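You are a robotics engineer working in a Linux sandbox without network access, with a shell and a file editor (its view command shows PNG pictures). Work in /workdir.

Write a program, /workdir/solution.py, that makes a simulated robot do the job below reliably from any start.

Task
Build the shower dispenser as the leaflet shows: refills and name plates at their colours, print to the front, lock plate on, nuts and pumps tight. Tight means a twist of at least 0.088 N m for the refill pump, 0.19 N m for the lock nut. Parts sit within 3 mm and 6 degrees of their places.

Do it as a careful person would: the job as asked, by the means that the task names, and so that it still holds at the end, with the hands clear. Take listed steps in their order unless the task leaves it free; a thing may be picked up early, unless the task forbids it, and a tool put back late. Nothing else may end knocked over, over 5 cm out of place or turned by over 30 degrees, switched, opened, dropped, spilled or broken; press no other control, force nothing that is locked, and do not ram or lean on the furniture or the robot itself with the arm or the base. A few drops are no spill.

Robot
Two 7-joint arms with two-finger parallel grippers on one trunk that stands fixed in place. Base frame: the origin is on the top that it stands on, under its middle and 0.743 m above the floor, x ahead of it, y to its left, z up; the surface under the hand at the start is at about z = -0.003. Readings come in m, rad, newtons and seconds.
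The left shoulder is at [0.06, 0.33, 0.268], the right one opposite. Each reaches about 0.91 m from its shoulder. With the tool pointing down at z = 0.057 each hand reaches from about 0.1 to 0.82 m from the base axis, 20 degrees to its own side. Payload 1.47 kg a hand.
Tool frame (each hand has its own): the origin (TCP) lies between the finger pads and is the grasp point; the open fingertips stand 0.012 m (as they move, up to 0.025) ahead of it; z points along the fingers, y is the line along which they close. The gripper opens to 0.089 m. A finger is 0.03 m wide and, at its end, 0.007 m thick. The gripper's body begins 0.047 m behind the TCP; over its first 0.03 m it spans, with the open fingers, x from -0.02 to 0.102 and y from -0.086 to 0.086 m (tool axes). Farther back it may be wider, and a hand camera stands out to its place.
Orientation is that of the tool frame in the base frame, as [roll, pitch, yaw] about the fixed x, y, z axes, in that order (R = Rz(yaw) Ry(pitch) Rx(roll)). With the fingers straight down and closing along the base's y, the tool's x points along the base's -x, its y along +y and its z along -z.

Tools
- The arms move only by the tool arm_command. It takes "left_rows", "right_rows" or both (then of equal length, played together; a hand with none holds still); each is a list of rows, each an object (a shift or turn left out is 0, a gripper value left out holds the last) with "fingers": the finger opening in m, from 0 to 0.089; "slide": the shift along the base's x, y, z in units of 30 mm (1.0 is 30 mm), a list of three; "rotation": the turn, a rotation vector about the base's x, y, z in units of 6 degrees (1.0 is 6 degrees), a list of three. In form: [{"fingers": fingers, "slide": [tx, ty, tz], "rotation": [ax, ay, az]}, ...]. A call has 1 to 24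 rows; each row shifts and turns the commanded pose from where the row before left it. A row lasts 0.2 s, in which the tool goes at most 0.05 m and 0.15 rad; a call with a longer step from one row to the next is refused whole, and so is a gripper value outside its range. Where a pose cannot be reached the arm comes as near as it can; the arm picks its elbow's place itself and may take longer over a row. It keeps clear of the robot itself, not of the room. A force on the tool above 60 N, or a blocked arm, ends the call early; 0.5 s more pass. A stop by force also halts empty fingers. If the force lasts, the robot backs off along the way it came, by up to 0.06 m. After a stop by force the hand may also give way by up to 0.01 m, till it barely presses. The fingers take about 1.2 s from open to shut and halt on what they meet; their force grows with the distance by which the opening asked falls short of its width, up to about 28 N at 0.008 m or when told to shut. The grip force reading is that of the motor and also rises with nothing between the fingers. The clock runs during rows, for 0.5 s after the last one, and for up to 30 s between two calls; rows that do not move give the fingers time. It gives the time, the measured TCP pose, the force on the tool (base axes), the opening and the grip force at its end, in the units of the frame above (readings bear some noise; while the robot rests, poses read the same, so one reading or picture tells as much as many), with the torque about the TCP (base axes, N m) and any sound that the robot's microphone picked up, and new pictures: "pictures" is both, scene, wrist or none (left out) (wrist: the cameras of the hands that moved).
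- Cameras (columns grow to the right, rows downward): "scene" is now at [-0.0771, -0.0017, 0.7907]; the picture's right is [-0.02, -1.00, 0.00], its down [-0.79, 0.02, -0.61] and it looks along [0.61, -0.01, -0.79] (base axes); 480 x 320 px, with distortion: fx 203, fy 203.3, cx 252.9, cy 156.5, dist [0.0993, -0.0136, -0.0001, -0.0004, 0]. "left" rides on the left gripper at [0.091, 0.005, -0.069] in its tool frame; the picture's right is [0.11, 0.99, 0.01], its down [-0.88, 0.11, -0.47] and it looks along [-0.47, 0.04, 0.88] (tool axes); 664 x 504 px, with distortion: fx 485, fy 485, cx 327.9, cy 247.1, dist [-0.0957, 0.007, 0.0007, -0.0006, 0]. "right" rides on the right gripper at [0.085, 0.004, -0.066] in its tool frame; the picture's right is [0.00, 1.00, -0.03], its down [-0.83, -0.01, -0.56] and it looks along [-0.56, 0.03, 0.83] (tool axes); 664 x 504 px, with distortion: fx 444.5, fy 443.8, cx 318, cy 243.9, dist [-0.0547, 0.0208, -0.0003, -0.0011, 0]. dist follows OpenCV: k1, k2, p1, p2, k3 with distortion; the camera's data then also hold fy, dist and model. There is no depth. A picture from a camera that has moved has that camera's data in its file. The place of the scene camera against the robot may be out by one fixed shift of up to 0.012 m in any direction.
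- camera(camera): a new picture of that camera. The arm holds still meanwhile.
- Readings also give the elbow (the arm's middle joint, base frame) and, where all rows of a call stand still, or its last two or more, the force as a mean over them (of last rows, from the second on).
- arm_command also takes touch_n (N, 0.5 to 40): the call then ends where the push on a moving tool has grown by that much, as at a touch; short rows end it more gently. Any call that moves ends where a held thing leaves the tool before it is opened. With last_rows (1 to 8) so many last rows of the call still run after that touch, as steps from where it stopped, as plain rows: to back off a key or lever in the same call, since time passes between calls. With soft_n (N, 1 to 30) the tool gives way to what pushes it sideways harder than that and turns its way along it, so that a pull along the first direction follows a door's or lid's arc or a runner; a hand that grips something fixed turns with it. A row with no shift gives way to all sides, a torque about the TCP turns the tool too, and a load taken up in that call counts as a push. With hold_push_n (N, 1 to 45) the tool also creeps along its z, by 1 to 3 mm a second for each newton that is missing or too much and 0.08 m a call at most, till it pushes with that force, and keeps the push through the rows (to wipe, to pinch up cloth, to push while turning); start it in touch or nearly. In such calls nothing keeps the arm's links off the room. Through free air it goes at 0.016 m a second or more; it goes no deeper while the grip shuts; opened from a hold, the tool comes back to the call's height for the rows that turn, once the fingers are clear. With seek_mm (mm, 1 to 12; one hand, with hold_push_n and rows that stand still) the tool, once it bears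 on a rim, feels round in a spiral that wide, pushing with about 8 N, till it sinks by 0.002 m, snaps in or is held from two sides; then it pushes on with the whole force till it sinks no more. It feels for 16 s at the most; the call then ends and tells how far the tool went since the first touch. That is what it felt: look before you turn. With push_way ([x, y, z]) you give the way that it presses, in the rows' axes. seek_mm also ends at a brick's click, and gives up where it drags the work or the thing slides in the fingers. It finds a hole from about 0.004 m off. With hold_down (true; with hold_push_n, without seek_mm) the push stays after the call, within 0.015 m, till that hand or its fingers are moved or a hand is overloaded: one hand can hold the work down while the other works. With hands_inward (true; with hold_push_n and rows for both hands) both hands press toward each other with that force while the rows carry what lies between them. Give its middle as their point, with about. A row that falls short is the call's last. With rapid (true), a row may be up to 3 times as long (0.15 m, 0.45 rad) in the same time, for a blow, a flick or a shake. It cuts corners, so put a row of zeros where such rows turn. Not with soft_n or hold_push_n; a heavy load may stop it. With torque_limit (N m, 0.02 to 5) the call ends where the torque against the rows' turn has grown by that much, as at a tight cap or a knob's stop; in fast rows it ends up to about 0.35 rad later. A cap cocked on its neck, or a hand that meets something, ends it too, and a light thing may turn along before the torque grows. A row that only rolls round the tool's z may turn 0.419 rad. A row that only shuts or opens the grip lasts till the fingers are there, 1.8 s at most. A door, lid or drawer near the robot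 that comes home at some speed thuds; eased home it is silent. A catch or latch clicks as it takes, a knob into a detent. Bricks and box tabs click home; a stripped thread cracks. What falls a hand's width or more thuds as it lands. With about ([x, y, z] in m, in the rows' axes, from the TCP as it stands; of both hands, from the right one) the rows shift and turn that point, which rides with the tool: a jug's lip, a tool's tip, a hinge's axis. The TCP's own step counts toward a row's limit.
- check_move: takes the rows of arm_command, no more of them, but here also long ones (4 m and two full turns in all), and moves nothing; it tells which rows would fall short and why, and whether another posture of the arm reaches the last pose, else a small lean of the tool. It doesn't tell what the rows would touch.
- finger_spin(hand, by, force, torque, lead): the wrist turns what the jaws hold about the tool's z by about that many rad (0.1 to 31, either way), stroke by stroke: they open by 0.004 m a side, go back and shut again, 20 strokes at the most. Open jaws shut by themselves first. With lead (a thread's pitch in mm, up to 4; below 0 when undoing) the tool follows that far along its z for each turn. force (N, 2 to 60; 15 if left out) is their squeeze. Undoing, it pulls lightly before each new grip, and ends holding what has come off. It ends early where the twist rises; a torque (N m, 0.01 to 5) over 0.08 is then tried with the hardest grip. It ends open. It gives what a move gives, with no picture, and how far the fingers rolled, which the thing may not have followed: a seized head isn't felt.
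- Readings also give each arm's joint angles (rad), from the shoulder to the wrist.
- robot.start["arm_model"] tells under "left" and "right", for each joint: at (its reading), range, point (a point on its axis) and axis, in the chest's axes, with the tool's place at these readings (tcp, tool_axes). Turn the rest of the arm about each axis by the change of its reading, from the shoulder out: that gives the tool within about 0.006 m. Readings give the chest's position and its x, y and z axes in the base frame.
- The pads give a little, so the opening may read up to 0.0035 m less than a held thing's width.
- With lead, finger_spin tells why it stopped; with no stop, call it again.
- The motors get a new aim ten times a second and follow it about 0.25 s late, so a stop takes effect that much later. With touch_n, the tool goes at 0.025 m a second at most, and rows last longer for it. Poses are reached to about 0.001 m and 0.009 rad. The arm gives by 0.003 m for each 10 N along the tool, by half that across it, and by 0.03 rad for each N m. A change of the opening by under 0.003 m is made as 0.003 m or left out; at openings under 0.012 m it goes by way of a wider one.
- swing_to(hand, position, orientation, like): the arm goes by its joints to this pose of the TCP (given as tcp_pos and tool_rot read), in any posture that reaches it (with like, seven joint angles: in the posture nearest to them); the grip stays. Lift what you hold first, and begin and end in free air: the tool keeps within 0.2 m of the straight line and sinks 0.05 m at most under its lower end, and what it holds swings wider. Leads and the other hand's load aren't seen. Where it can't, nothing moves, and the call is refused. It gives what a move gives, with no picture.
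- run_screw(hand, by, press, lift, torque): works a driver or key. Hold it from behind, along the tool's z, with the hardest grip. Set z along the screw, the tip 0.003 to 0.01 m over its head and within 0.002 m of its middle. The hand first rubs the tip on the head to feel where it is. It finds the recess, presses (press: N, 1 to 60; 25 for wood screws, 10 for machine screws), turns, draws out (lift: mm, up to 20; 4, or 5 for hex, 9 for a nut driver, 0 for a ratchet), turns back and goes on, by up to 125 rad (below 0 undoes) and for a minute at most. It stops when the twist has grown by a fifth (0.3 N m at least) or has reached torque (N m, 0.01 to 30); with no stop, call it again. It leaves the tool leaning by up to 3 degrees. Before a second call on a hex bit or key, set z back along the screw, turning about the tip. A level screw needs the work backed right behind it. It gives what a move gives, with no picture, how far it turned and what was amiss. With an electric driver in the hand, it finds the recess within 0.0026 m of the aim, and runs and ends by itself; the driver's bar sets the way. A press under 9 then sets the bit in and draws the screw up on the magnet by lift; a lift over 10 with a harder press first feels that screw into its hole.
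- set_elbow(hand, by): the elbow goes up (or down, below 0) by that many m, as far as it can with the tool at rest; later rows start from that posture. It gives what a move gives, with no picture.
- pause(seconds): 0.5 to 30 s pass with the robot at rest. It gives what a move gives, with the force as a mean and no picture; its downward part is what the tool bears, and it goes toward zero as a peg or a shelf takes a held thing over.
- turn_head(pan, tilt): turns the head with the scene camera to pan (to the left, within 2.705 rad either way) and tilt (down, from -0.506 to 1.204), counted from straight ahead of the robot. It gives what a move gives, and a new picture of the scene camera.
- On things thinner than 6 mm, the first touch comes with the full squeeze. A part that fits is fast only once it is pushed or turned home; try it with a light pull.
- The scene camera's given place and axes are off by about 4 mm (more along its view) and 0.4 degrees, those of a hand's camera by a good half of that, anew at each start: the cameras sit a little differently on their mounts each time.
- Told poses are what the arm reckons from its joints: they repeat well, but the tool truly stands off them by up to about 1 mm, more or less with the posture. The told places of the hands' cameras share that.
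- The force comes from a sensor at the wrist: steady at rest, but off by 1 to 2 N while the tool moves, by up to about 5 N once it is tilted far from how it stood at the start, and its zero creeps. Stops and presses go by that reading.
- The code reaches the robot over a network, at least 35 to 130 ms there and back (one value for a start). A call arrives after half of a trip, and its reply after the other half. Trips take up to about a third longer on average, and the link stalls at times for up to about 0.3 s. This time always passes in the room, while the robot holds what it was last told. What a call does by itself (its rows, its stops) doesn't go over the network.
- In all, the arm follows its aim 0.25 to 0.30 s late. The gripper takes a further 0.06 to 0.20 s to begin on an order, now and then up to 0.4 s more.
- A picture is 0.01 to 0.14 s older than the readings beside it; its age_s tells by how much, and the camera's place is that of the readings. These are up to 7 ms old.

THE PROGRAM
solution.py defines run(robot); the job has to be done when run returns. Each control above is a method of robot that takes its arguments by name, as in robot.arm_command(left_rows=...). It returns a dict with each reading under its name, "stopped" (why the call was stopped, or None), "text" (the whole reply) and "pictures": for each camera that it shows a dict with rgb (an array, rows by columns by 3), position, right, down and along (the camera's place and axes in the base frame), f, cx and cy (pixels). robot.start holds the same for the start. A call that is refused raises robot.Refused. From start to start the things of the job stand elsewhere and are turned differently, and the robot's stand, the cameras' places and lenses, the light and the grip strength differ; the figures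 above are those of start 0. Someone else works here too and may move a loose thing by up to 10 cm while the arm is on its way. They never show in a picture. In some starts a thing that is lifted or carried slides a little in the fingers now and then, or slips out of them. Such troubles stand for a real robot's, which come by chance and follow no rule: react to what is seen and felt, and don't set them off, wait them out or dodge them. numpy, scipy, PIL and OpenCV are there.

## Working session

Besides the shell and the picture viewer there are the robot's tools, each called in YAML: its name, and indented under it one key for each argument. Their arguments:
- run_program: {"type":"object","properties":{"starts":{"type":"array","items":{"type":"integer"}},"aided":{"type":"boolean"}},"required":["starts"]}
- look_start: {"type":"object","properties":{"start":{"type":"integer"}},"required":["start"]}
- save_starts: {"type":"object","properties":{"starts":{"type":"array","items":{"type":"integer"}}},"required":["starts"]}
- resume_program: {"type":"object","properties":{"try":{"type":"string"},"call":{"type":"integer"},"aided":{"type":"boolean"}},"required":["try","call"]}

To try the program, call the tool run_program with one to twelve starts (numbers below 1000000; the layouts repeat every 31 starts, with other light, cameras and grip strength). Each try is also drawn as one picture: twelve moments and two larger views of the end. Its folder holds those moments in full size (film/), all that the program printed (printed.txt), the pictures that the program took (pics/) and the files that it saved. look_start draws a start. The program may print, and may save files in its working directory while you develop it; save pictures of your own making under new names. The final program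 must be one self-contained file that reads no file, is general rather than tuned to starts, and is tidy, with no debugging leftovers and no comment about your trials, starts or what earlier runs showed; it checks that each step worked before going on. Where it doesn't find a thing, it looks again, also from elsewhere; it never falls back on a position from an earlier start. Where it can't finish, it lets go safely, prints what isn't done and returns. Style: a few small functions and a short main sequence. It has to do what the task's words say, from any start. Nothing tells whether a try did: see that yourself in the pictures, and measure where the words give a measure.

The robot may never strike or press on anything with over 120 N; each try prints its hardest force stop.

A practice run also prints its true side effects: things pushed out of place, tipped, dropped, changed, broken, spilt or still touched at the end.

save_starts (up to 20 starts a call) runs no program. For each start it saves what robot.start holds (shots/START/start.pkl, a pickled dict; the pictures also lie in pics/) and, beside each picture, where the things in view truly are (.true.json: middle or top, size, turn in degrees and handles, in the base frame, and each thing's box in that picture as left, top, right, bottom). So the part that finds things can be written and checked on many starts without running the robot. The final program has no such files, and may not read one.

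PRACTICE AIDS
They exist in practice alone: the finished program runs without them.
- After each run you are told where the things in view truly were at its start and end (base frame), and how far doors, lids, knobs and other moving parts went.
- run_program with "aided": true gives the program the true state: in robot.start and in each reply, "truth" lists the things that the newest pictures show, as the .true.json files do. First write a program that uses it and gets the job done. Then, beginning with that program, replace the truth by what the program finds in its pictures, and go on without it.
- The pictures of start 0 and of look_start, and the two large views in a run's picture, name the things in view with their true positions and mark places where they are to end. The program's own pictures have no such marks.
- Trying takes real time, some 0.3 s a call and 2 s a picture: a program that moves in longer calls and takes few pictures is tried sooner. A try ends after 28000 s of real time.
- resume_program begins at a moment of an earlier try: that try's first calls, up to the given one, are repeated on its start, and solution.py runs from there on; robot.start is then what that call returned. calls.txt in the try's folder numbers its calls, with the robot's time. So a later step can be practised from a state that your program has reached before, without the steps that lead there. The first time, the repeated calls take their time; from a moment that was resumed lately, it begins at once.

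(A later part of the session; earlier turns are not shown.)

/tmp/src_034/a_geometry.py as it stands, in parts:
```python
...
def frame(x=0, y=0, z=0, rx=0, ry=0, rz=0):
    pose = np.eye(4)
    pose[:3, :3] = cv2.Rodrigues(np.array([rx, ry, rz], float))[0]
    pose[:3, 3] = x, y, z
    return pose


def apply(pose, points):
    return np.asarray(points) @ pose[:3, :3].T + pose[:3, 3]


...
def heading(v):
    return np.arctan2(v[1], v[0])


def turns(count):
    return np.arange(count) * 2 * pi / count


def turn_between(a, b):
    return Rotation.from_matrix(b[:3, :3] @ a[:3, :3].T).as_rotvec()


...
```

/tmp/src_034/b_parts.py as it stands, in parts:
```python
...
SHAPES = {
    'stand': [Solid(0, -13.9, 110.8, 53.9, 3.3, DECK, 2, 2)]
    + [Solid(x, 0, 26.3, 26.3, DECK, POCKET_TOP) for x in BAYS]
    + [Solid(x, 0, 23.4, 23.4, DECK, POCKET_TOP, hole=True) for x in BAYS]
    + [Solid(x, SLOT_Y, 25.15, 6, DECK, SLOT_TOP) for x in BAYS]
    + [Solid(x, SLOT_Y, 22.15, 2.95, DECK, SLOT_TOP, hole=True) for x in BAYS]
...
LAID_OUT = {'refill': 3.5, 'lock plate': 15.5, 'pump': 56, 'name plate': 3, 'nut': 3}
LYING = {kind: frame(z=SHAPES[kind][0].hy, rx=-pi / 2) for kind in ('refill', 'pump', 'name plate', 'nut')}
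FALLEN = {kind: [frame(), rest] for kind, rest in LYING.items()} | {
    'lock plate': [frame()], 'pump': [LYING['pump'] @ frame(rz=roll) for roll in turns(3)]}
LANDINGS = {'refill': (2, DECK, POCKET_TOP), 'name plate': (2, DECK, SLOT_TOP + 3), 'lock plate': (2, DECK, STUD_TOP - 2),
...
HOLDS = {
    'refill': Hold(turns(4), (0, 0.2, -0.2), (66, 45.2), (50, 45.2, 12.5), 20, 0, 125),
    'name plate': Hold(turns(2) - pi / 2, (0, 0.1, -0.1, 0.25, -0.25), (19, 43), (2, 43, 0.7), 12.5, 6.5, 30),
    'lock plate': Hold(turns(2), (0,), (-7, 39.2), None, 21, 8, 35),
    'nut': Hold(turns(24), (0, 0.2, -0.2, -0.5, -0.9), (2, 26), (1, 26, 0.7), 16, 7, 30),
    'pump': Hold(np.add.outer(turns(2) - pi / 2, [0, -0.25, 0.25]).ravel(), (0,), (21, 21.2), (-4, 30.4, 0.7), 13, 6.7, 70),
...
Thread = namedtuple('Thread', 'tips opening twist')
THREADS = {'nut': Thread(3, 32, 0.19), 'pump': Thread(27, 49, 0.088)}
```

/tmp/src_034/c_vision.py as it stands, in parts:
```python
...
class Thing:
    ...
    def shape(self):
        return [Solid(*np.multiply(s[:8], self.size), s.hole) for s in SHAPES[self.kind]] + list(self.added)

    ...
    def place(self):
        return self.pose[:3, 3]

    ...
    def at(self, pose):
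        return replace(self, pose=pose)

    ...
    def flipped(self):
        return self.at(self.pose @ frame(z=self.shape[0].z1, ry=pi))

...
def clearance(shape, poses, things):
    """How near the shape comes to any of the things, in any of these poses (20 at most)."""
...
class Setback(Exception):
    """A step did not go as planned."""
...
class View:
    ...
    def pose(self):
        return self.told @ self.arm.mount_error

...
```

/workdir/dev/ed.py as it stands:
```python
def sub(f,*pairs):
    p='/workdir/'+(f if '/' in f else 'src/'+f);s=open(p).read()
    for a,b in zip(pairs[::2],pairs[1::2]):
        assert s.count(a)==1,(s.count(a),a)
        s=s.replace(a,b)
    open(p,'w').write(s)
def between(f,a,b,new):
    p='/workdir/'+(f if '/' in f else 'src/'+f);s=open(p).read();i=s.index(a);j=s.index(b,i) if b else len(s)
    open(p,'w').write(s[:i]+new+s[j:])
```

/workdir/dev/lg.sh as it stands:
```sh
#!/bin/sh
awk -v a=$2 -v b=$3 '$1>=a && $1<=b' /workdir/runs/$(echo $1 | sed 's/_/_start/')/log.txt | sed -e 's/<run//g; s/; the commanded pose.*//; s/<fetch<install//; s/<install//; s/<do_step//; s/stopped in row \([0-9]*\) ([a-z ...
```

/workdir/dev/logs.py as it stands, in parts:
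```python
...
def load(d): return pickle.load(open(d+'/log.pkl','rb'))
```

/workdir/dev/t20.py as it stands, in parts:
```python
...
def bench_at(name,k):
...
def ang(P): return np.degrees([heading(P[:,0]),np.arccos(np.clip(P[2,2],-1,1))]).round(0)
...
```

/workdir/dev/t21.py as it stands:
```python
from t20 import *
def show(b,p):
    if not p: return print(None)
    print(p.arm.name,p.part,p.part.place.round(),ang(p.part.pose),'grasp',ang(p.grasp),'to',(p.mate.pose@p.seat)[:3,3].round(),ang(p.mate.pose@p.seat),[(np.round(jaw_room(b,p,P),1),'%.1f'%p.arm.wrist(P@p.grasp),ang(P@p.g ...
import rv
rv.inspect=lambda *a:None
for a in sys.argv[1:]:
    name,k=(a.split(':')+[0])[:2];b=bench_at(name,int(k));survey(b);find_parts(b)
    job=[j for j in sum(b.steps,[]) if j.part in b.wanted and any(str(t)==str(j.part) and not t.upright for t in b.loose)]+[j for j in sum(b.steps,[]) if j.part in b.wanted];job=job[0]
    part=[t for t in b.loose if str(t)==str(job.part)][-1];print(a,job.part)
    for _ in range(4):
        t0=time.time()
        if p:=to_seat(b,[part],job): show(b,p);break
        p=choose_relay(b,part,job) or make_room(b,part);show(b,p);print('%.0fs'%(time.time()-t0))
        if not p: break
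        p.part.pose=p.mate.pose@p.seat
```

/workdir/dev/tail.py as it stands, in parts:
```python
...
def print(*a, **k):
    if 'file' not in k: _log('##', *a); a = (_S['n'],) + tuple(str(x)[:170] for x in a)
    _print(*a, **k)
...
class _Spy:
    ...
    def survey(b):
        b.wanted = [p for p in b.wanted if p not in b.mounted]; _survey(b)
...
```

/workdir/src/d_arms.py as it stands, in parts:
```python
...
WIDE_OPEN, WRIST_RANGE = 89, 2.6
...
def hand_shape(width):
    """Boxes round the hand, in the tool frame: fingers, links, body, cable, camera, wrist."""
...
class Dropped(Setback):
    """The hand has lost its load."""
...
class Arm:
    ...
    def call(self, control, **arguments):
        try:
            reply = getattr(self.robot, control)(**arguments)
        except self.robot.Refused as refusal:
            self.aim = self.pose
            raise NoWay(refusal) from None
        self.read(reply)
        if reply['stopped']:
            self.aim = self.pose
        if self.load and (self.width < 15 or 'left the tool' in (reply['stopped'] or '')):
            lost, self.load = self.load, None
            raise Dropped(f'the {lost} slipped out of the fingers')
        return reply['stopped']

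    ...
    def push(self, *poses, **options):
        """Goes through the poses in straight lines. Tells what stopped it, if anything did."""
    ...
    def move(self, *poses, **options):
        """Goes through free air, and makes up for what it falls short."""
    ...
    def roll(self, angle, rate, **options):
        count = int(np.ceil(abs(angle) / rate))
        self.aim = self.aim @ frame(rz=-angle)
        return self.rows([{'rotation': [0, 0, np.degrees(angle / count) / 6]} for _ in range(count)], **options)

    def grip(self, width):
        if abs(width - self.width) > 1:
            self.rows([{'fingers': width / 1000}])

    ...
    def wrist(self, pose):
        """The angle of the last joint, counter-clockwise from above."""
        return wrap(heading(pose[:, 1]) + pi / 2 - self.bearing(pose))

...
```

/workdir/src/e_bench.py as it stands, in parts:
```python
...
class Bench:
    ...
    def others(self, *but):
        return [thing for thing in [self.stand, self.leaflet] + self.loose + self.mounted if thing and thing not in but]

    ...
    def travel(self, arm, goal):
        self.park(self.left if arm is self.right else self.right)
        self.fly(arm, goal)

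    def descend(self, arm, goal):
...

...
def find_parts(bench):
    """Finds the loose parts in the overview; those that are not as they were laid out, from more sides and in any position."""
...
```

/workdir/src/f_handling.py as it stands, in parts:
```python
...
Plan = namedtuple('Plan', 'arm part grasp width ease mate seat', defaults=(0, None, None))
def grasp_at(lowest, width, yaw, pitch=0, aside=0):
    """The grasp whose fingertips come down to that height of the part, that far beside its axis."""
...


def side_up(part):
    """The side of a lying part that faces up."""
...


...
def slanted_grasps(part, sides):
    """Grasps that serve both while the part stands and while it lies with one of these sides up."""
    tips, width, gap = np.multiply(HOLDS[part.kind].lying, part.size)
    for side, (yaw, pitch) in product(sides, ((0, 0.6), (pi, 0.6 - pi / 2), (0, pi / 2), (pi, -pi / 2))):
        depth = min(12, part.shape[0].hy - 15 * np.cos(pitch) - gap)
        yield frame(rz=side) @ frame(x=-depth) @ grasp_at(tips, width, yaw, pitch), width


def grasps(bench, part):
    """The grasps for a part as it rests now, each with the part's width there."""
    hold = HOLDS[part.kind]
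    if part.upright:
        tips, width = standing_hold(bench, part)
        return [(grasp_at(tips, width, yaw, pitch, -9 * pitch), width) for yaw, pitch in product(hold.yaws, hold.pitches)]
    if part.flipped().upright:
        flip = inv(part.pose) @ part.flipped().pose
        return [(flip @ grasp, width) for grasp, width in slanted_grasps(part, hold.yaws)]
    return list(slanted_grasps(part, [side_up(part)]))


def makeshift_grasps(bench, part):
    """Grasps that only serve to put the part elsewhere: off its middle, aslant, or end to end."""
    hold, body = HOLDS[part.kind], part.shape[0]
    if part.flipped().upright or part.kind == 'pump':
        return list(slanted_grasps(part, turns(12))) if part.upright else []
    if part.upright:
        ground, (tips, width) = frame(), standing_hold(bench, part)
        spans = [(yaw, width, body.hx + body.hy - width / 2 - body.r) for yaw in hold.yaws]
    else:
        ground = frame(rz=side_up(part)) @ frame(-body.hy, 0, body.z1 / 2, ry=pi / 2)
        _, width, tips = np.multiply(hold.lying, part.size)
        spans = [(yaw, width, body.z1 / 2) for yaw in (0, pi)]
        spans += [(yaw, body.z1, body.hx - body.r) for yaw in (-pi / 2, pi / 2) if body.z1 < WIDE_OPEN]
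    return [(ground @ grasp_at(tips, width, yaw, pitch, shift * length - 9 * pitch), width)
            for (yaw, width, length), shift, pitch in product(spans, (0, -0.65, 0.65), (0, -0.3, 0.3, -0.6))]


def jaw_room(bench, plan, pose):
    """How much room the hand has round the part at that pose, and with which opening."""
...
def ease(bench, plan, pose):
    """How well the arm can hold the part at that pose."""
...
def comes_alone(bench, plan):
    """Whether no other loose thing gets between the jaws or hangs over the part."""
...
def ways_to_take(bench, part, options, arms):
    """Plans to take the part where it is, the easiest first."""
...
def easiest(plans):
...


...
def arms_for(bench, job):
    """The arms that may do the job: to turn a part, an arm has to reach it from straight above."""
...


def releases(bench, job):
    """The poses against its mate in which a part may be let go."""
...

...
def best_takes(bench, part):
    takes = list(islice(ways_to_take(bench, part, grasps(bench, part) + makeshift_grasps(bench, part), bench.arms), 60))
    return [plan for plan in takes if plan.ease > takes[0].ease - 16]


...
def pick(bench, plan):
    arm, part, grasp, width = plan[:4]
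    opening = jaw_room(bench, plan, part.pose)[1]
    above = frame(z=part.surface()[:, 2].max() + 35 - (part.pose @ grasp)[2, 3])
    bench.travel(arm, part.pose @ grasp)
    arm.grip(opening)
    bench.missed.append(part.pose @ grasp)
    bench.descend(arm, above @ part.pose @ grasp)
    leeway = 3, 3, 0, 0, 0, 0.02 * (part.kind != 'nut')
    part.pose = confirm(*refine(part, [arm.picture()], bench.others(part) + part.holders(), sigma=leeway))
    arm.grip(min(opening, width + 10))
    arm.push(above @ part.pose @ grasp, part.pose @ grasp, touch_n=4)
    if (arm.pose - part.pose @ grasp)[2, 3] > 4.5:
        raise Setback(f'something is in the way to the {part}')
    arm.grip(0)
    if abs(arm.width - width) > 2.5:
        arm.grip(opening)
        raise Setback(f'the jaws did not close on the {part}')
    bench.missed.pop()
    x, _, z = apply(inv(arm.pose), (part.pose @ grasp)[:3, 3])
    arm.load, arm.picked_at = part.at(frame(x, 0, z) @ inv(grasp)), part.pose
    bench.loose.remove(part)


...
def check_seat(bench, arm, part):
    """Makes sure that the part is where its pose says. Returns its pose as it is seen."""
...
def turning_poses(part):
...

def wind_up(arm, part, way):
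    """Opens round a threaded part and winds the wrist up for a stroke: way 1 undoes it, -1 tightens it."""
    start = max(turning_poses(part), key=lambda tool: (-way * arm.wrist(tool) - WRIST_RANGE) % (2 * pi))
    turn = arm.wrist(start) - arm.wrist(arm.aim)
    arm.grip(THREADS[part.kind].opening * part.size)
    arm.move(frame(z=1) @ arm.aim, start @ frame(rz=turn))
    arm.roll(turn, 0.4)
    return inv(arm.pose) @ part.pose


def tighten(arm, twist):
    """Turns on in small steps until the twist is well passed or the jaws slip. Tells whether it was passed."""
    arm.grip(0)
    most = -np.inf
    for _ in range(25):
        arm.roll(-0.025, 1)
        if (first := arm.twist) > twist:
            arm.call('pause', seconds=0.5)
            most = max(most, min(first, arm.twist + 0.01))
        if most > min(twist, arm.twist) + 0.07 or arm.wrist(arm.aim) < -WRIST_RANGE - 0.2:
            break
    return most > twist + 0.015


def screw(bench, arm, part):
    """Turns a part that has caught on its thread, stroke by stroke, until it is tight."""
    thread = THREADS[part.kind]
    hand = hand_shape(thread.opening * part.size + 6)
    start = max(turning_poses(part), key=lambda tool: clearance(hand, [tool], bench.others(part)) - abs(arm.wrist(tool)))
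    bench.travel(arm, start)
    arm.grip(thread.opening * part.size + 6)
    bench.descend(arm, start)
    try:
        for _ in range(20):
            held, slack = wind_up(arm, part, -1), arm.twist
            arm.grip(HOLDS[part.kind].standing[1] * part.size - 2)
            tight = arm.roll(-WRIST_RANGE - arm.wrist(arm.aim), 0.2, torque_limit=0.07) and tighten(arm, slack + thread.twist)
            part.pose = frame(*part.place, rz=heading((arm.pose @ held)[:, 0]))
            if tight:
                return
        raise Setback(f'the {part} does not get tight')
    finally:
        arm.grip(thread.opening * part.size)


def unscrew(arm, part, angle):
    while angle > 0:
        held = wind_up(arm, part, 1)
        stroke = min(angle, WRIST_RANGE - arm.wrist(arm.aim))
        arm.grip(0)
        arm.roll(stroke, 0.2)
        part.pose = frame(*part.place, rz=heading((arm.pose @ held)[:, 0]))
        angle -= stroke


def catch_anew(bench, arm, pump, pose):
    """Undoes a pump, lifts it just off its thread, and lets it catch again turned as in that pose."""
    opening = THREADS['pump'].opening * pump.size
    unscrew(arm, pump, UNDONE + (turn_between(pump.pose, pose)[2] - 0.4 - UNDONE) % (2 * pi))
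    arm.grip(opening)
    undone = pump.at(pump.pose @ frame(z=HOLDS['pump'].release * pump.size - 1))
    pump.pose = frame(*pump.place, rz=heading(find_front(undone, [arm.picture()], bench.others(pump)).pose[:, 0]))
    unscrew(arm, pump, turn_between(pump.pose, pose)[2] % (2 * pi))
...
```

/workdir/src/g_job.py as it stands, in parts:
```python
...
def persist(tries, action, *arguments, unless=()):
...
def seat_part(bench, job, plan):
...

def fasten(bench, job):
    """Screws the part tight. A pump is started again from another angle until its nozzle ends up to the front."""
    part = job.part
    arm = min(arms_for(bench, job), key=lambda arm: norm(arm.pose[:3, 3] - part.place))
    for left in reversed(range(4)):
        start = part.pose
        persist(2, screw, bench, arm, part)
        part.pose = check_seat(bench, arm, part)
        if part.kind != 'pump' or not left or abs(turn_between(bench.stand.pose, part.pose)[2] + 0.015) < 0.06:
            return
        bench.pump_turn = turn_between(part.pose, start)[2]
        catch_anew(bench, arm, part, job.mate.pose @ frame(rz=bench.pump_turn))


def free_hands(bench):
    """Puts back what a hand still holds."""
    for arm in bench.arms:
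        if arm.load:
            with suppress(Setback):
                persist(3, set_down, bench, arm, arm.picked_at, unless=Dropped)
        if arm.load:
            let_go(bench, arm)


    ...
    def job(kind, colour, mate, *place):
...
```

```bash
cd /workdir && PYTHONPATH=dev python3 -B - <<'E'
from ed import *
f='src/f_handling.py'
between(f,'def wind_up(arm','def tighten(arm','''def regrip(arm, part, way, squeeze):
    """Grips a threaded part anew, with the wrist wound up for a stroke: way 1 undoes it, -1 tightens it."""
    start = max(turning_poses(part), key=lambda tool: (-way * arm.wrist(tool) - WRIST_RANGE) % (2 * pi))
    turn, width = arm.wrist(start) - arm.wrist(arm.aim), HOLDS[part.kind].standing[1] * part.size
    arm.grip(THREADS[part.kind].opening * part.size)
    arm.move(frame(z=1) @ arm.aim, start @ frame(rz=turn))
    arm.roll(turn, 0.4)
    held = inv(arm.pose) @ part.pose
    arm.grip(width - squeeze)
    if abs(arm.width - width) > 1.5:
        raise Dropped(f'the jaws did not close on the {part}')
    return held


''')
between(f,'def screw(bench',None,'''def screw(bench, arm, part):
    """Turns a part that has caught on its thread, stroke by stroke, until it is tight. Returns how far it turned."""
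    thread, turned = THREADS[part.kind], 0
    hand = hand_shape(thread.opening * part.size + 6)
    start = max(turning_poses(part), key=lambda tool: clearance(hand, [tool], bench.others(part)) - abs(arm.wrist(tool)))
    bench.travel(arm, start)
    arm.grip(thread.opening * part.size + 6)
    bench.descend(arm, start)
    try:
        for _ in range(20):
            held = regrip(arm, part, -1, squeeze=2)
            slack, wound = arm.twist, arm.wrist(arm.aim)
            tight = arm.roll(-WRIST_RANGE - wound, 0.2, torque_limit=0.07) and tighten(arm, slack + thread.twist)
            part.pose = frame(*part.place, rz=heading((arm.pose @ held)[:, 0]))
            turned += wound - arm.wrist(arm.pose)
            if tight:
                return turned
        raise Setback(f'the {part} does not get tight')
    finally:
        arm.grip(thread.opening * part.size)


def unscrew(arm, part, angle):
    """Undoes a threaded part by that angle and lifts it off."""
    strokes = int(np.ceil(angle / 2.5))
    for _ in range(strokes):
        held = regrip(arm, part, 1, squeeze=10)
        arm.roll(angle / strokes, 0.2)
        part.pose = frame(*part.place, rz=heading((arm.pose @ held)[:, 0]))
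    arm.push(frame(z=1.5) @ arm.aim)
    if arm.push(*(frame(z=z) @ arm.aim for z in np.arange(0.5, 10, 0.5)), touch_n=3.5):
        arm.grip(THREADS[part.kind].opening * part.size)
        raise Setback(f'the {part} does not come off its thread')
    arm.load = part.at(held @ frame(z=HOLDS[part.kind].release * part.size))
    arm.picked_at = frame(z=-10) @ arm.pose @ arm.load.pose


''')
f='src/g_job.py'
between(f,'def fasten(','def free_hands','''def fasten(bench, job):
    """Screws the part tight. A pump is started again from another angle until its nozzle ends up to the front."""
    part = job.part
    arm = min(arms_for(bench, job), key=lambda arm: norm(arm.pose[:3, 3] - part.place))
    for left in reversed(range(4)):
        start = part.pose
        turned = persist(2, screw, bench, arm, part, unless=Dropped)
        part.pose = check_seat(bench, arm, part)
        if part.kind != 'pump' or abs(turn_between(bench.stand.pose, part.pose)[2] + 0.015) < 0.07:
            return
        if left:
            bench.pump_turn = turn_between(part.pose, start)[2]
            unscrew(arm, part, 1 + (turned if turned > PUMP_TURNS[0] else PUMP_TURNS[1]))
            bench.mounted.remove(part)
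            seat_part(bench, job, Plan(arm, part, inv(arm.load.pose), arm.width, 0, job.mate, *releases(bench, job)))
    print(f'The nozzle of the pump on the {job.mate} does not point to the front.')


''')
sub('b_parts.py',"THREADS = {'nut': Thread(3, 32, 0.19), 'pump': Thread(27, 49, 0.088)}\n","THREADS = {'nut': Thread(3, 32, 0.19), 'pump': Thread(27, 49, 0.088)}\nPUMP_TURNS = 3 * pi, 5 * pi  # the least and the most that a pump turns on its thread\n")
sub('d_arms.py',"""        if self.load and (self.width < 15 or 'left the tool' in (reply['stopped'] or '')):
            lost, self.load = self.load, None""","""        if 'left the tool' in (reply['stopped'] or '') or self.load and self.width < 15:
            lost, self.load = self.load or 'part', None""")
E
./build.sh; tail -5 src/b_parts.py | cut -c1-80; grep -n "slack" src/f_handling.py | tail -3
```

```text
1494 solution.py
}
# For turning a part: the height of the fingertips, the opening that clears it a
Thread = namedtuple('Thread', 'tips opening twist')
THREADS = {'nut': Thread(3, 32, 0.19), 'pump': Thread(27, 49, 0.088)}
PUMP_TURNS = 3 * pi, 5 * pi  # the least and the most that a pump turns on its t
343:    seen, fit = best(refine(part.at(seat @ frame(z=lift, rz=yaw)), views, others, sigma=(1, 1, 1.5, 0, 0, 0.05), slack=2)
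396:            slack, wound = arm.twist, arm.wrist(arm.aim)
397:            tight = arm.roll(-WRIST_RANGE - wound, 0.2, torque_limit=0.07) and tighten(arm, slack + thread.twist)
```

```bash
cd /workdir && PYTHONPATH=dev python3 -B - <<'E'
from ed import *
f='src/f_handling.py'
between(f,'def regrip(arm','def tighten(arm','''def wind_up(arm, part, way):
    """Opens round a threaded part and winds the wrist up for a stroke: way 1 undoes it, -1 tightens it."""
    start = max(turning_poses(part), key=lambda tool: (-way * arm.wrist(tool) - WRIST_RANGE) % (2 * pi))
    turn = arm.wrist(start) - arm.wrist(arm.aim)
    arm.grip(THREADS[part.kind].opening * part.size)
    arm.move(frame(z=1) @ arm.aim, start @ frame(rz=turn))
    arm.roll(turn, 0.4)
    return inv(arm.pose) @ part.pose


def clamp(arm, part, squeeze):
    width = HOLDS[part.kind].standing[1] * part.size
    arm.grip(width - squeeze)
    if abs(arm.width - width) > 1.5:
        raise Dropped(f'the jaws did not close on the {part}')


''')
sub(f,"""            held = regrip(arm, part, -1, squeeze=2)
            slack, wound = arm.twist, arm.wrist(arm.aim)
""","""            held, slack, wound = wind_up(arm, part, -1), arm.twist, arm.wrist(arm.aim)
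            clamp(arm, part, squeeze=2)
""","""        held = regrip(arm, part, 1, squeeze=10)
""","""        held = wind_up(arm, part, 1)
        clamp(arm, part, squeeze=8)
""","touch_n=3.5","touch_n=4")
E
./build.sh; cd dev; for r in 040_5 040_7 040_8 040_12 040_14; do timeout 250 python3 -B t21.py $r:-1 2>&1 | cut -c1-250; done
```

```text
1498 solution.py
040_5:-1 pump
None
0s
040_7:-1 pump
None
0s
040_8:-1 pump
None
0s
040_12:-1 pump
left pump [555.  53.   9.] [  9. 102.] grasp [153.  90.] to [620.  12.   8.] [-90.  90.] [(array([12. , 52.8]), '1.9', array([ 76., 168.])), (array([12. , 52.8]), '0.5', array([ -0., 180.]))]
2s
left pump [620.  12.   8.] [-90.  90.] grasp [-27. 124.] to [441. -71. 119.] [-33.   0.] [(array([12. , 52.8]), '-2.5', array([180., 146.])), (array([10.6, 52.8]), '-0.4', array([-60., 124.]))]
0s
right pump [441. -71. 119.] [-33.   0.] grasp [ 90. 180.] to [441. -71. 113.] [-33.   0.] [(array([ 8.5, 44.1]), '0.4', array([ 57., 180.])), (array([ 7.7, 44.1]), '0.4', array([ 57., 180.]))]
040_14:-1 pump
None
0s
```

```bash
cd /workdir && for s in 5 7 8 12 14; do echo "== $s"; grep -E "DEVDROP pump|SURVEY|##|RELAY|ROOM|DEFER|DONE pump" runs/040_start$s/log.txt | sed -n '/DEVDROP pump/,$p' | cut -c1-130 | head -14; n=$(grep "DEVDROP pump" runs/040_start$s/log.txt | cut -d' ' -f1); sh dev/lg.sh 040_$s $n $((n+70)) | grep -E "FIT (detect|inspect).* pump" | cut -c1-130| tail -4; done
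```

```text
== 5
967 1938 DEVDROP pump
969 1941 ## Once more, as the pump slipped out of the fingers.
1011 2013 SURVEY ['pump'] dt45
1017 2051 RELAY None dt0.1
1017 2051 DEFER pump
1023 2065 RELAY None dt0.1
1023 2065 DEFER pump
1029 2080 RELAY None dt0.1
1029 2080 ROOM None dt0.0
1029 2080 DEFER pump
1029 2080 ## Stopped, as no hand can take a pump to its seat. Not fitted: pump.
1030 2088 ## clock 2088.4 cpu 285
1023 2065 FIT inspect pump 0.79 [495.6 96.2 12.1] [-0.9 77.3] d [-0.1 -0.1 0.2] [0. -0. 6.6]
1029 2080 FIT inspect pump 0.82 [495.6 96.3 12.2] [-23.3 77.3] d [-0. 0.1 -0. ] [0. 0. 7.]
1029 2080 FIT inspect pump 0.82 [495.6 96.3 12.2] [-23.3 77.3] d [-0. 0.1 -0. ] [0. 0. 0.2]
1029 2080 FIT inspect pump 0.82 [495.6 96.3 12.2] [-23.3 77.3] d [-0. 0.1 -0. ] [0. 0. 7.]
== 7
1206 2265 DEVDROP pump
1208 2268 ## Once more, as the pump slipped out of the fingers.
1248 2337 SURVEY ['pump'] dt62
1254 2378 RELAY None dt0.1
1254 2378 DEFER pump
1260 2392 RELAY None dt0.1
1260 2392 DEFER pump
1266 2408 RELAY None dt0.1
1266 2408 ROOM None dt0.0
1266 2408 DEFER pump
1266 2408 ## Stopped, as no hand can take a pump to its seat. Not fitted: pump.
1267 2417 ## clock 2416.9 cpu 279
1260 2392 FIT inspect pump 0.71 [487.5 135.7 19.3] [-97.9 77.5] d [0.3 -0.2 -0.2] [0. 0. -6.6]
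1266 2408 FIT inspect pump 0.73 [487.3 135.8 19.4] [-127.2 77.5] d [-0.2 0.1 0.1] [0. 0. -0.1]
1266 2408 FIT inspect pump 0.74 [487.3 135.8 19.4] [-127.1 77.5] d [-0.2 0.1 0.1] [-0. 0. -0.1]
1266 2408 FIT inspect pump 0.74 [487.3 135.8 19.4] [-127.1 77.5] d [-0.2 0.1 0.1] [-0. 0. -0.1]
== 8
579 1105 DEVDROP pump
581 1108 ## Once more, as the pump slipped out of the fingers.
622 1185 SURVEY ['pump', 'pump', 'pump'] dt63
856 1642 ## Once more, as the pump does not get tight.
961 1851 ## Once more, as the pump does not get tight.
1010 1960 SURVEY ['pump'] dt58
1279 2464 DONE pump
1422 2729 DONE pump
1422 2729 ## Once more, as no pump is to be seen.
1464 2801 SURVEY [] dt65
1464 2801 ## Once more, as no pump is to be seen.
1504 2902 SURVEY ['pump'] dt59
1511 2942 RELAY None dt0.1
1511 2942 DEFER pump
622 1185 FIT detect<find_parts<take_stock pump 0.51 [498.5 4.3 50.8] [-71.9 0. ] d [2.5 0.3 1.1] [0. 0. -1.3]
628 1224 FIT inspect pump 0.81 [461.7 221.9 50.5] [87.1 0. ] d [0.1 -0. -0.1] [0. 0. 5.4]
628 1224 FIT inspect pump 0.81 [461.7 221.9 50.5] [87.1 0. ] d [0.1 -0. -0.1] [0. 0. 5.4]
628 1224 FIT inspect pump 0.81 [461.7 221.9 50.5] [87.1 0. ] d [0.1 -0. -0.1] [0. 0. 5.4]
== 12
819 1568 DEVDROP pump
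821 1570 ## Once more, as the pump slipped out of the fingers.
863 1644 SURVEY ['pump'] dt51
869 1683 RELAY (array([620. ,  12. ,   7.7]), array([-90.,  90.])) dt1.2
895 1740 RELAY (array([620. , -60. ,   7.7]), array([180.,  90.])) dt1.6
921 1800 RELAY (array([620. ,  12. ,   7.7]), array([-90.,  90.])) dt0.5
949 1859 RELAY (array([620. , -60. ,   7.7]), array([180.,  90.])) dt1.7
975 1922 RELAY (array([620. ,  12. ,   7.7]), array([-90.,  90.])) dt0.4
1003 1986 RELAY (array([620. , -60. ,   7.7]), array([180.,  90.])) dt1.7
1029 2049 RELAY (array([620. ,  12. ,   7.7]), array([-90.,  90.])) dt0.5
1057 2107 RELAY (array([620. , -60. ,   7.7]), array([-180.,   90.])) dt1.8
1074 2156 DEFER pump
1083 2170 RELAY (array([620. ,  12. ,   7.7]), array([-90.,  90.])) dt0.5
1111 2229 RELAY (array([620. , -60. ,   7.7]), array([-180.,   90.])) dt1.7
863 1644 FIT detect<find_parts<take_stock pump 0.80 [555.4 53.1 9.4] [8.7 78.1] d [1.4 3.1 0.6] [12.4 0.8 -2.5]
869 1683 FIT inspect pump 0.83 [555.5 53.2 9.4] [8.8 78.1] d [0.1 0. 0. ] [-0. -0. 0.1]
869 1683 FIT inspect pump 0.83 [555.5 53.2 9.4] [8.8 78.1] d [0.1 0. 0. ] [-0. -0. 0.1]
869 1683 FIT inspect pump 0.83 [555.5 53.2 9.4] [8.8 78.1] d [0.1 0. 0. ] [-0. -0. 0.1]
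== 14
855 1714 DEVDROP pump
857 1717 ## Once more, as the pump slipped out of the fingers.
896 1791 SURVEY ['pump', 'pump'] dt64
1232 2396 DONE pump
1301 2520 DONE pump
1301 2520 ## Once more, as no pump is to be seen.
1341 2591 SURVEY ['pump'] dt57
1347 2630 RELAY None dt0.0
1347 2630 DEFER pump
1353 2647 RELAY None dt0.0
1353 2647 DEFER pump
1359 2660 RELAY None dt0.0
1359 2660 ROOM None dt0.0
1359 2660 DEFER pump
896 1791 FIT detect<find_parts<take_stock pump 0.43 [494.3 15.4 51.1] [-122.7 0. ] d [0.3 1.4 -2.7] [0. 0. -5.5]
902 1830 FIT inspect pump 0.81 [476.6 209.1 55.1] [81.6 0. ] d [0.2 0.2 0.8] [0. 0. -3.1]
902 1830 FIT inspect pump 0.81 [476.6 209.1 55.1] [81.6 0. ] d [0.2 0.2 0.8] [0. 0. -3.1]
902 1830 FIT inspect pump 0.81 [476.6 209.1 55.1] [81.6 0. ] d [0.2 0.2 0.8] [0. 0. -3.1]
```

```bash
cd /workdir && PYTHONPATH=dev python3 -B - <<'E'
from ed import *
sub('b_parts.py',"""LYING = {kind: frame(z=SHAPES[kind][0].hy, rx=-pi / 2) for kind in ('refill', 'pump', 'name plate', 'nut')}
""","""LYING = {kind: frame(z=SHAPES[kind][0].hy, rx=-pi / 2) for kind in ('refill', 'name plate', 'nut')}
LYING['pump'] = frame(z=18.3, rx=-pi / 2 - 0.21)
""","for roll in turns(3)]}","for roll in (-2, 2)]}")
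sub('f_handling.py',"""    for side, (yaw, pitch) in product(sides, ((0, 0.6), (pi, 0.6 - pi / 2), (0, pi / 2), (pi, -pi / 2))):
        depth = min(12, part.shape[0].hy - 15 * np.cos(pitch) - gap)
""","""    over = np.arccos(LYING[part.kind][2, 2])
    for side, (yaw, pitch) in product(sides, ((0, over - 0.97), (pi, 0.6 - over), (0, over), (pi, -over))):
        depth = min(12, part.shape[0].hy - 15 * np.sin(over - abs(pitch)) - gap)
""")
E
./build.sh; cat > dev/t35.py <<'E'
from t20 import *
import rv
for a in sys.argv[1:]:
    name,k=a.split(':');b=bench_at(name,int(k));t0=time.time();survey(b);find_parts(b)
    print(a,[(str(t),t.place.round(),ang(t.pose)) for t in b.loose],'stand',b.stand.place.round(),ang(b.stand.pose),'%.0fs'%(time.time()-t0))
    for part in b.loose:
      if not part.upright:
        print('  axis',np.degrees(heading(part.pose[:,2])).round(),'in stand',apply(inv(b.stand.pose),part.place).round(),np.degrees(heading((inv(b.stand.pose)@part.pose)[:,2])).round())
        for arm in b.arms:
          print('  ',arm.name,[(round(ease(b,p,part.pose),1),round(float(jaw_room(b,p,part.pose)[0]),1),bool(comes_alone(b,p))) for p in (Plan(arm,part,*o) for o in grasps(b,part)+makeshift_grasps(b,part))])
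E
cd dev; python3 -B t35.py 040_5:-1 040_7:-1 040_8:-1 2>&1 | sed 's/np.float64//g' & python3 -B t35.py 040_14:-1 040_14:-2 040_8:-2 2>&1 | sed 's/np.float64//g'; wait
```

```text
1500 solution.py
040_5:-1 [('pump', array([496.,  96.,  12.]), array([ -7., 102.]))] stand [500. -68.  -6.] [-110.    0.] 42s
  axis -121.0 in stand [-152.  -61.   18.] -11.0
   right [(-inf, -7.8, True), (-inf, -7.7, True), ((3.0), 4.8, True), ((-1.4), 4.8, True)]
   left [(-inf, -7.8, True), (-inf, -7.7, True), ((4.1), 4.8, True), ((4.1), 4.8, True)]
040_7:-1 [('pump', array([487., 136.,  20.]), array([-92., 102.]))] stand [536.  74.   1.] [1. 0.] 47s
  axis 154.0 in stand [-48.  63.  19.] 153.0
   right [(-inf, -15.7, True), (-inf, -1.3, True), (-inf, -20.3, True), (-inf, -11.4, True)]
   left [(-inf, -15.7, True), (-inf, -1.3, True), (-inf, -20.3, True), (-inf, -11.4, True)]
040_8:-1 [('pump', array([335.,  24.,  12.]), array([ 71., 102.]))] stand [517.   8.  -7.] [-152.    0.] 42s
  axis -44.0 in stand [154. -99.  19.] 109.0
   right [(-inf, -22.7, True), (-inf, -21.2, True), ((1.3), 1.7, True), (-inf, -16.1, True)]
   left [(-inf, -22.7, True), (-inf, -21.2, True), ((-5.6), 1.7, True), (-inf, -16.1, True)]
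040_14:-1 [('pump', array([467., 175.,  19.]), array([145., 102.]))] stand [546.  30.  -6.] [-21.   0.] 44s
  axis 31.0 in stand [-125.  107.   25.] 52.0
   right [(-inf, -24.0, False), (-inf, -8.2, False), (-inf, -2.6, False), (-inf, -2.6, False)]
   left [(-inf, -8.2, False), (-inf, -6.1, False), (-inf, -2.6, False), (-inf, -2.6, False)]
040_14:-2 [('pump', array([565., 210.,  55.]), array([92.,  0.])), ('pump', array([476., 209.,  54.]), array([85.,  0.])), ('pump', array([467., 175.,  18.]), array([145., 102.]))] stand [547.  30.  -6.] [-21.   0.] 51s
  axis 31.0 in stand [-126.  107.   24.] 52.0
   right [(-inf, -23.9, False), (-inf, -8.3, False), (-inf, -18.0, False), (-inf, -18.0, False)]
   left [(-inf, -23.7, False), (-inf, -10.0, False), (-inf, -18.0, False), (-inf, -18.0, False)]
040_8:-2 [('pump', array([335.,  24.,  11.]), array([ 71., 102.]))] stand [517.   8.  -7.] [-152.    0.] 42s
  axis -44.0 in stand [154. -99.  19.] 109.0
   right [(-inf, -22.7, True), (-inf, -21.3, True), ((1.2), 1.6, True), (-inf, -16.0, True)]
   left [(-inf, -22.7, True), (-inf, -21.3, True), ((-5.6), 1.6, True), (-inf, -16.0, True)]
```

```bash
cd /workdir && PYTHONPATH=dev python3 -B - <<'E'
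from ed import *
sub('f_handling.py',"""    if part.flipped().upright or part.kind == 'pump':
        return list(slanted_grasps(part, turns(12))) if part.upright else []
    if part.upright:
""","""    if part.flipped().upright:
        return []
    if part.kind == 'pump':
        return list(slanted_grasps(part, turns(12)) if part.upright else collar_grasps(part))
    if part.upright:
""","""def grasps(bench, part):""","""def collar_grasps(pump):
    \"\"\"Grasps on the collar of a lying pump, from any side above it.\"\"\"
    collar = pump.shape[0]
    for roll, yaw, pitch, aside in product((0, -0.3, 0.3), (0, pi), (0, -0.4, 0.4, -0.8), (0, -9, 9)):
        middle = frame(z=collar.z1 / 2, rz=side_up(pump) + roll) @ frame(ry=np.arccos(LYING['pump'][2, 2]))
        yield middle @ grasp_at(27 * abs(roll) - collar.r, 2 * collar.r, yaw, pitch, aside - 9 * pitch), 2 * collar.r


def grasps(bench, part):""")
E
./build.sh; sed -i 's/^          print(.  .,arm.name.*/          print("  ",arm.name,[(round(p.ease,1),ang(part.pose@p.grasp)) for p in islice(ways_to_take(b,part,grasps(b,part)+makeshift_grasps(b,part),[arm]),4)])/' dev/t35.py; cd dev;  python3 -B t21.py 040_5:-1 040_7:-1 040_8:-1 2>&1 | sed 's/np.float64//g; s/array//g' > /tmp/o1 & python3 -B t21.py 040_14:-1 040_12:-1 2>&1 | sed 's/np.float64//g; s/array//g'; wait; cat /tmp/o1
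```

```text
1510 solution.py
040_14:-1 pump
None
2s
040_12:-1 pump
left pump [555.  53.   9.] [ 11. 102.] grasp [-25.  78.] to [620.  12.  11.] [ 24. 102.] [(([12. , 52.8]), '1.9', ([ 76., 180.])), (([12. , 52.8]), '2.1', ([ 90., 180.]))]
16s
right pump [620.  12.  11.] [ 24. 102.] grasp [-25.  78.] to [620. -60.  11.] [ 69. 102.] [(([12. , 52.8]), '1.0', ([ 90., 180.])), (([ 9.6, 52.8]), '1.9', ([135., 180.]))]
17s
right pump [620. -60.  11.] [ 69. 102.] grasp [173. 124.] to [441. -71. 119.] [57.  0.] [(([11.3, 52.8]), '2.2', ([148., 131.])), (([ 2.2, 33.2]), '-2.6', ([-131.,  124.]))]
2s
right pump [441. -71. 119.] [57.  0.] grasp [ 90. 180.] to [441. -71. 113.] [-33.   0.] [(([12. , 44.1]), '2.0', ([147., 180.])), (([ 7.7, 44.1]), '0.4', ([ 57., 180.]))]
040_5:-1 pump
right pump [496.  96.  12.] [ -7. 102.] grasp [-25.  78.] to [ 620. -108.   12.] [159. 102.] [(([12. , 53.2]), '0.2', ([ 59., 180.])), (([12. , 53.2]), '-2.7', ([-135.,  180.]))]
25s
left pump [ 620. -108.   12.] [159. 102.] grasp [138. 124.] to [519. -17. 121.] [-80.   0.] [(([12. , 53.2]), '-1.9', ([-148.,  131.])), (([11.8, 53.2]), '1.3', ([ 58., 124.]))]
2s
right pump [519. -17. 121.] [-80.   0.] grasp [104. 180.] to [519. -17. 116.] [-110.    0.] [(([12. , 44.3]), '-0.2', ([ 24., 180.])), (([ 7.6, 44.3]), '-0.7', ([ -6., 180.]))]
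040_7:-1 pump
right pump [487. 136.  20.] [-92. 102.] grasp [173. 124.] to [478.  73. 139.] [1. 0.] [(([ 8.2, 55.8]), '-1.7', ([-13., 131.])), (([12. , 55.8]), '1.9', ([174., 124.]))]
5s
left pump [478.  73. 139.] [1. 0.] grasp [ 90. 180.] to [478.  73. 134.] [1. 0.] [(([12. , 46.2]), '2.1', ([ 91., 180.])), (([12. , 46.2]), '2.1', ([ 91., 180.]))]
040_8:-1 pump
left pump [335.  24.  12.] [ 71. 102.] grasp [173.  78.] to [356. 108.  11.] [159. 102.] [(([ 9.3, 55. ]), '0.2', ([-47., 163.])), (([12., 55.]), '1.4', ([ 41., 163.]))]
21s
left pump [356. 108.  11.] [159. 102.] grasp [173. 124.] to [467. -18. 127.] [28.  0.] [(([12., 55.]), '-2.2', ([-122.,  131.])), (([12., 55.]), '-1.6', ([-159.,  124.]))]
2s
right pump [467. -18. 127.] [28.  0.] grasp [-90. 180.] to [467. -18. 122.] [-152.    0.] [(([10.3, 45.6]), '-1.7', ([-62., 180.])), (([10.1, 45.6]), '1.4', ([118., 180.]))]
```

```bash
cd /workdir && PYTHONPATH=dev python3 -B - <<'E'
from ed import *
sub('f_handling.py',"(0, -9, 9))","(0, -13, 13))","""    takes = list(islice(ways_to_take(bench, part, grasps(bench, part) + makeshift_grasps(bench, part), bench.arms), 60))
    return [plan for plan in takes if plan.ease > takes[0].ease - 16]
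""","""    takes = [plan for options in (grasps, makeshift_grasps)
             for plan in islice(ways_to_take(bench, part, options(bench, part), bench.arms), 40)]
    return [plan for plan in takes if plan.ease > easiest(takes).ease - 16]
""")
E
./build.sh; cd dev;  python3 -B t21.py 040_12:-1 2>&1 | sed 's/np.float64//g; s/array//g' > /tmp/o1 & python3 -B t21.py 040_14:-1 2>&1 | sed 's/np.float64//g; s/array//g'; wait; cat /tmp/o1; cd ..; python3 dev/resume.py 040_7 1208
```

```text
1511 solution.py
040_14:-1 pump
right pump [467. 175.  19.] [145. 102.] grasp [155.  78.] to [ 524. -276.   13.] [-21. 102.] [(([ 3.6, 56.3]), '-0.4', ([ 31., 180.])), (([12. , 56.3]), '-2.5', ([-135.,  180.]))]
10s
right pump [ 524. -276.   13.] [-21. 102.] grasp [155. 134.] to [490.  52. 134.] [9. 0.] [(([12. , 56.3]), '1.1', ([ 45., 124.])), (([12. , 56.3]), '1.8', ([164., 134.]))]
1s
left pump [490.  52. 134.] [9. 0.] grasp [ 90. 180.] to [490.  52. 129.] [-21.   0.] [(([12. , 46.5]), '2.3', ([ 99., 180.])), (([12. , 46.5]), '1.8', ([ 69., 180.]))]
040_12:-1 pump
left pump [555.  53.   9.] [ 11. 102.] grasp [-25.  78.] to [620. -12.  11.] [-111.  102.] [(([12. , 52.8]), '1.9', ([ 76., 180.])), (([12. , 52.8]), '-0.2', ([-45., 180.]))]
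29s
left pump [620. -12.  11.] [-111.  102.] grasp [155. 134.] to [441. -71. 119.] [-3.  0.] [(([ 9.8, 52.8]), '-0.4', ([-45., 124.])), (([12. , 52.8]), '-2.7', ([152., 134.]))]
1s
right pump [441. -71. 119.] [-3.  0.] grasp [104. 180.] to [441. -71. 113.] [-33.   0.] [(([12. , 44.1]), '1.2', ([101., 180.])), (([ 7. , 44.1]), '0.6', ([ 71., 180.]))]
1511 solution.py
[95, 127, 157, 187, 217, 247, 279, 309, 417, 437, 468, 577, 885, 1186, 1208, 1248, 1254, 1260, 1266, 1266]
```

resume_program:
  try: "040_start7"
  call: 1208

```text
start 7: the program ran to its end; ended at 3744 s after 600 calls; force stops 0; side effects: triple nut1 on the floor; triple lock was dropped, not set down; triple nut1 was dropped, not set down; triple nut0 was dropped, not set down; picture: runs/041_start7/film.png
truly, at the start (base frame, m): dispenser stand middle [0.538, 0.059, 0.07], turned 3.0 degrees; shampoo refill middle [0.596, -0.204, 0.066], turned 130.0 degrees; shampoo plate middle [0.59, -0.107, 0.02], turned 92.0 degrees; conditioner refill middle [0.428, -0.232, 0.066], turned -1.0 degrees; conditioner plate middle [0.49, -0.135, 0.02], turned 100.0 degrees; body wash refill middle [0.524, -0.245, 0.066], turned 42.0 degrees; body wash plate middle [0.44, -0.149, 0.02], turned -81.0 degrees; lock plate middle [0.563, 0.408, 0.019], turned 161.0 degrees; lock nut middle [0.614, 0.322, 0.012], turned 143.0 degrees; lock nut middle [0.509, 0.328, 0.012], turned 122.0 degrees; refill pump middle [0.635, 0.269, 0.055], turned 93.0 degrees; refill pump middle [0.548, 0.282, 0.055], turned 81.0 degrees; refill pump middle [0.462, 0.296, 0.055], turned 71.0 degrees; bottle tray middle [0.521, -0.186, 0.007], turned 97.0 degrees; shower dispenser leaflet middle [0.213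, 0.045, 0.132], turned 86.0 degrees; pump tray middle [0.554, 0.344, 0.036], turned 81.0 degrees
truly, at the end (base frame, m): dispenser stand middle [0.648, 0.059, 0.07], turned 147.0 degrees; shampoo refill middle [0.577, 0.37, 0.03], turned 92.0 degrees; shampoo plate middle [0.708, 0.043, 0.031], turned 147.0 degrees; conditioner refill middle [0.64, 0.047, 0.076], turned 147.0 degrees; body wash refill middle [0.59, 0.08, 0.076], turned 147.0 degrees; body wash plate middle [0.621, 0.126, 0.031], turned 147.0 degrees; lock plate middle [0.527, 0.182, 0.002], turned 10.0 degrees; lock nut middle [0.658, 0.42, 0.012], turned -159.0 degrees; refill pump middle [0.389, 0.129, 0.014], turned 115.0 degrees; refill pump middle [0.622, 0.375, 0.032], turned -93.0 degrees; refill pump middle [0.59, 0.077, 0.121], turned 1.0 degrees
1357 Once more, as stopped in row 4 (left hand): the force on the tool changed by as much as was asked; the commanded pose now lies on the row's line, as far along as the tool
1366 Once more, as stopped in row 4 (left hand): the force on the tool changed by as much as was asked; the commanded pose now lies on the row's line, as far along as the tool
1372 Once more, as stopped in row 4 (left hand): the force on the tool changed by as much as was asked; the commanded pose now lies on the row's line, as far along as the tool
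1488 Once more, as something is in the way to the pump.
1577 Once more, as the jaws did not close on the pump.
1628 Once more, as no pump is to be seen.
1675 Once more, as no pump is to be seen.
1713 Once more, as no pump is to be seen.
1760 Once more, as no pump is to be seen.
1807 Stopped, as no pump is to be seen. Not fitted: pump.
1808 clock 3744.1 cpu 734
```

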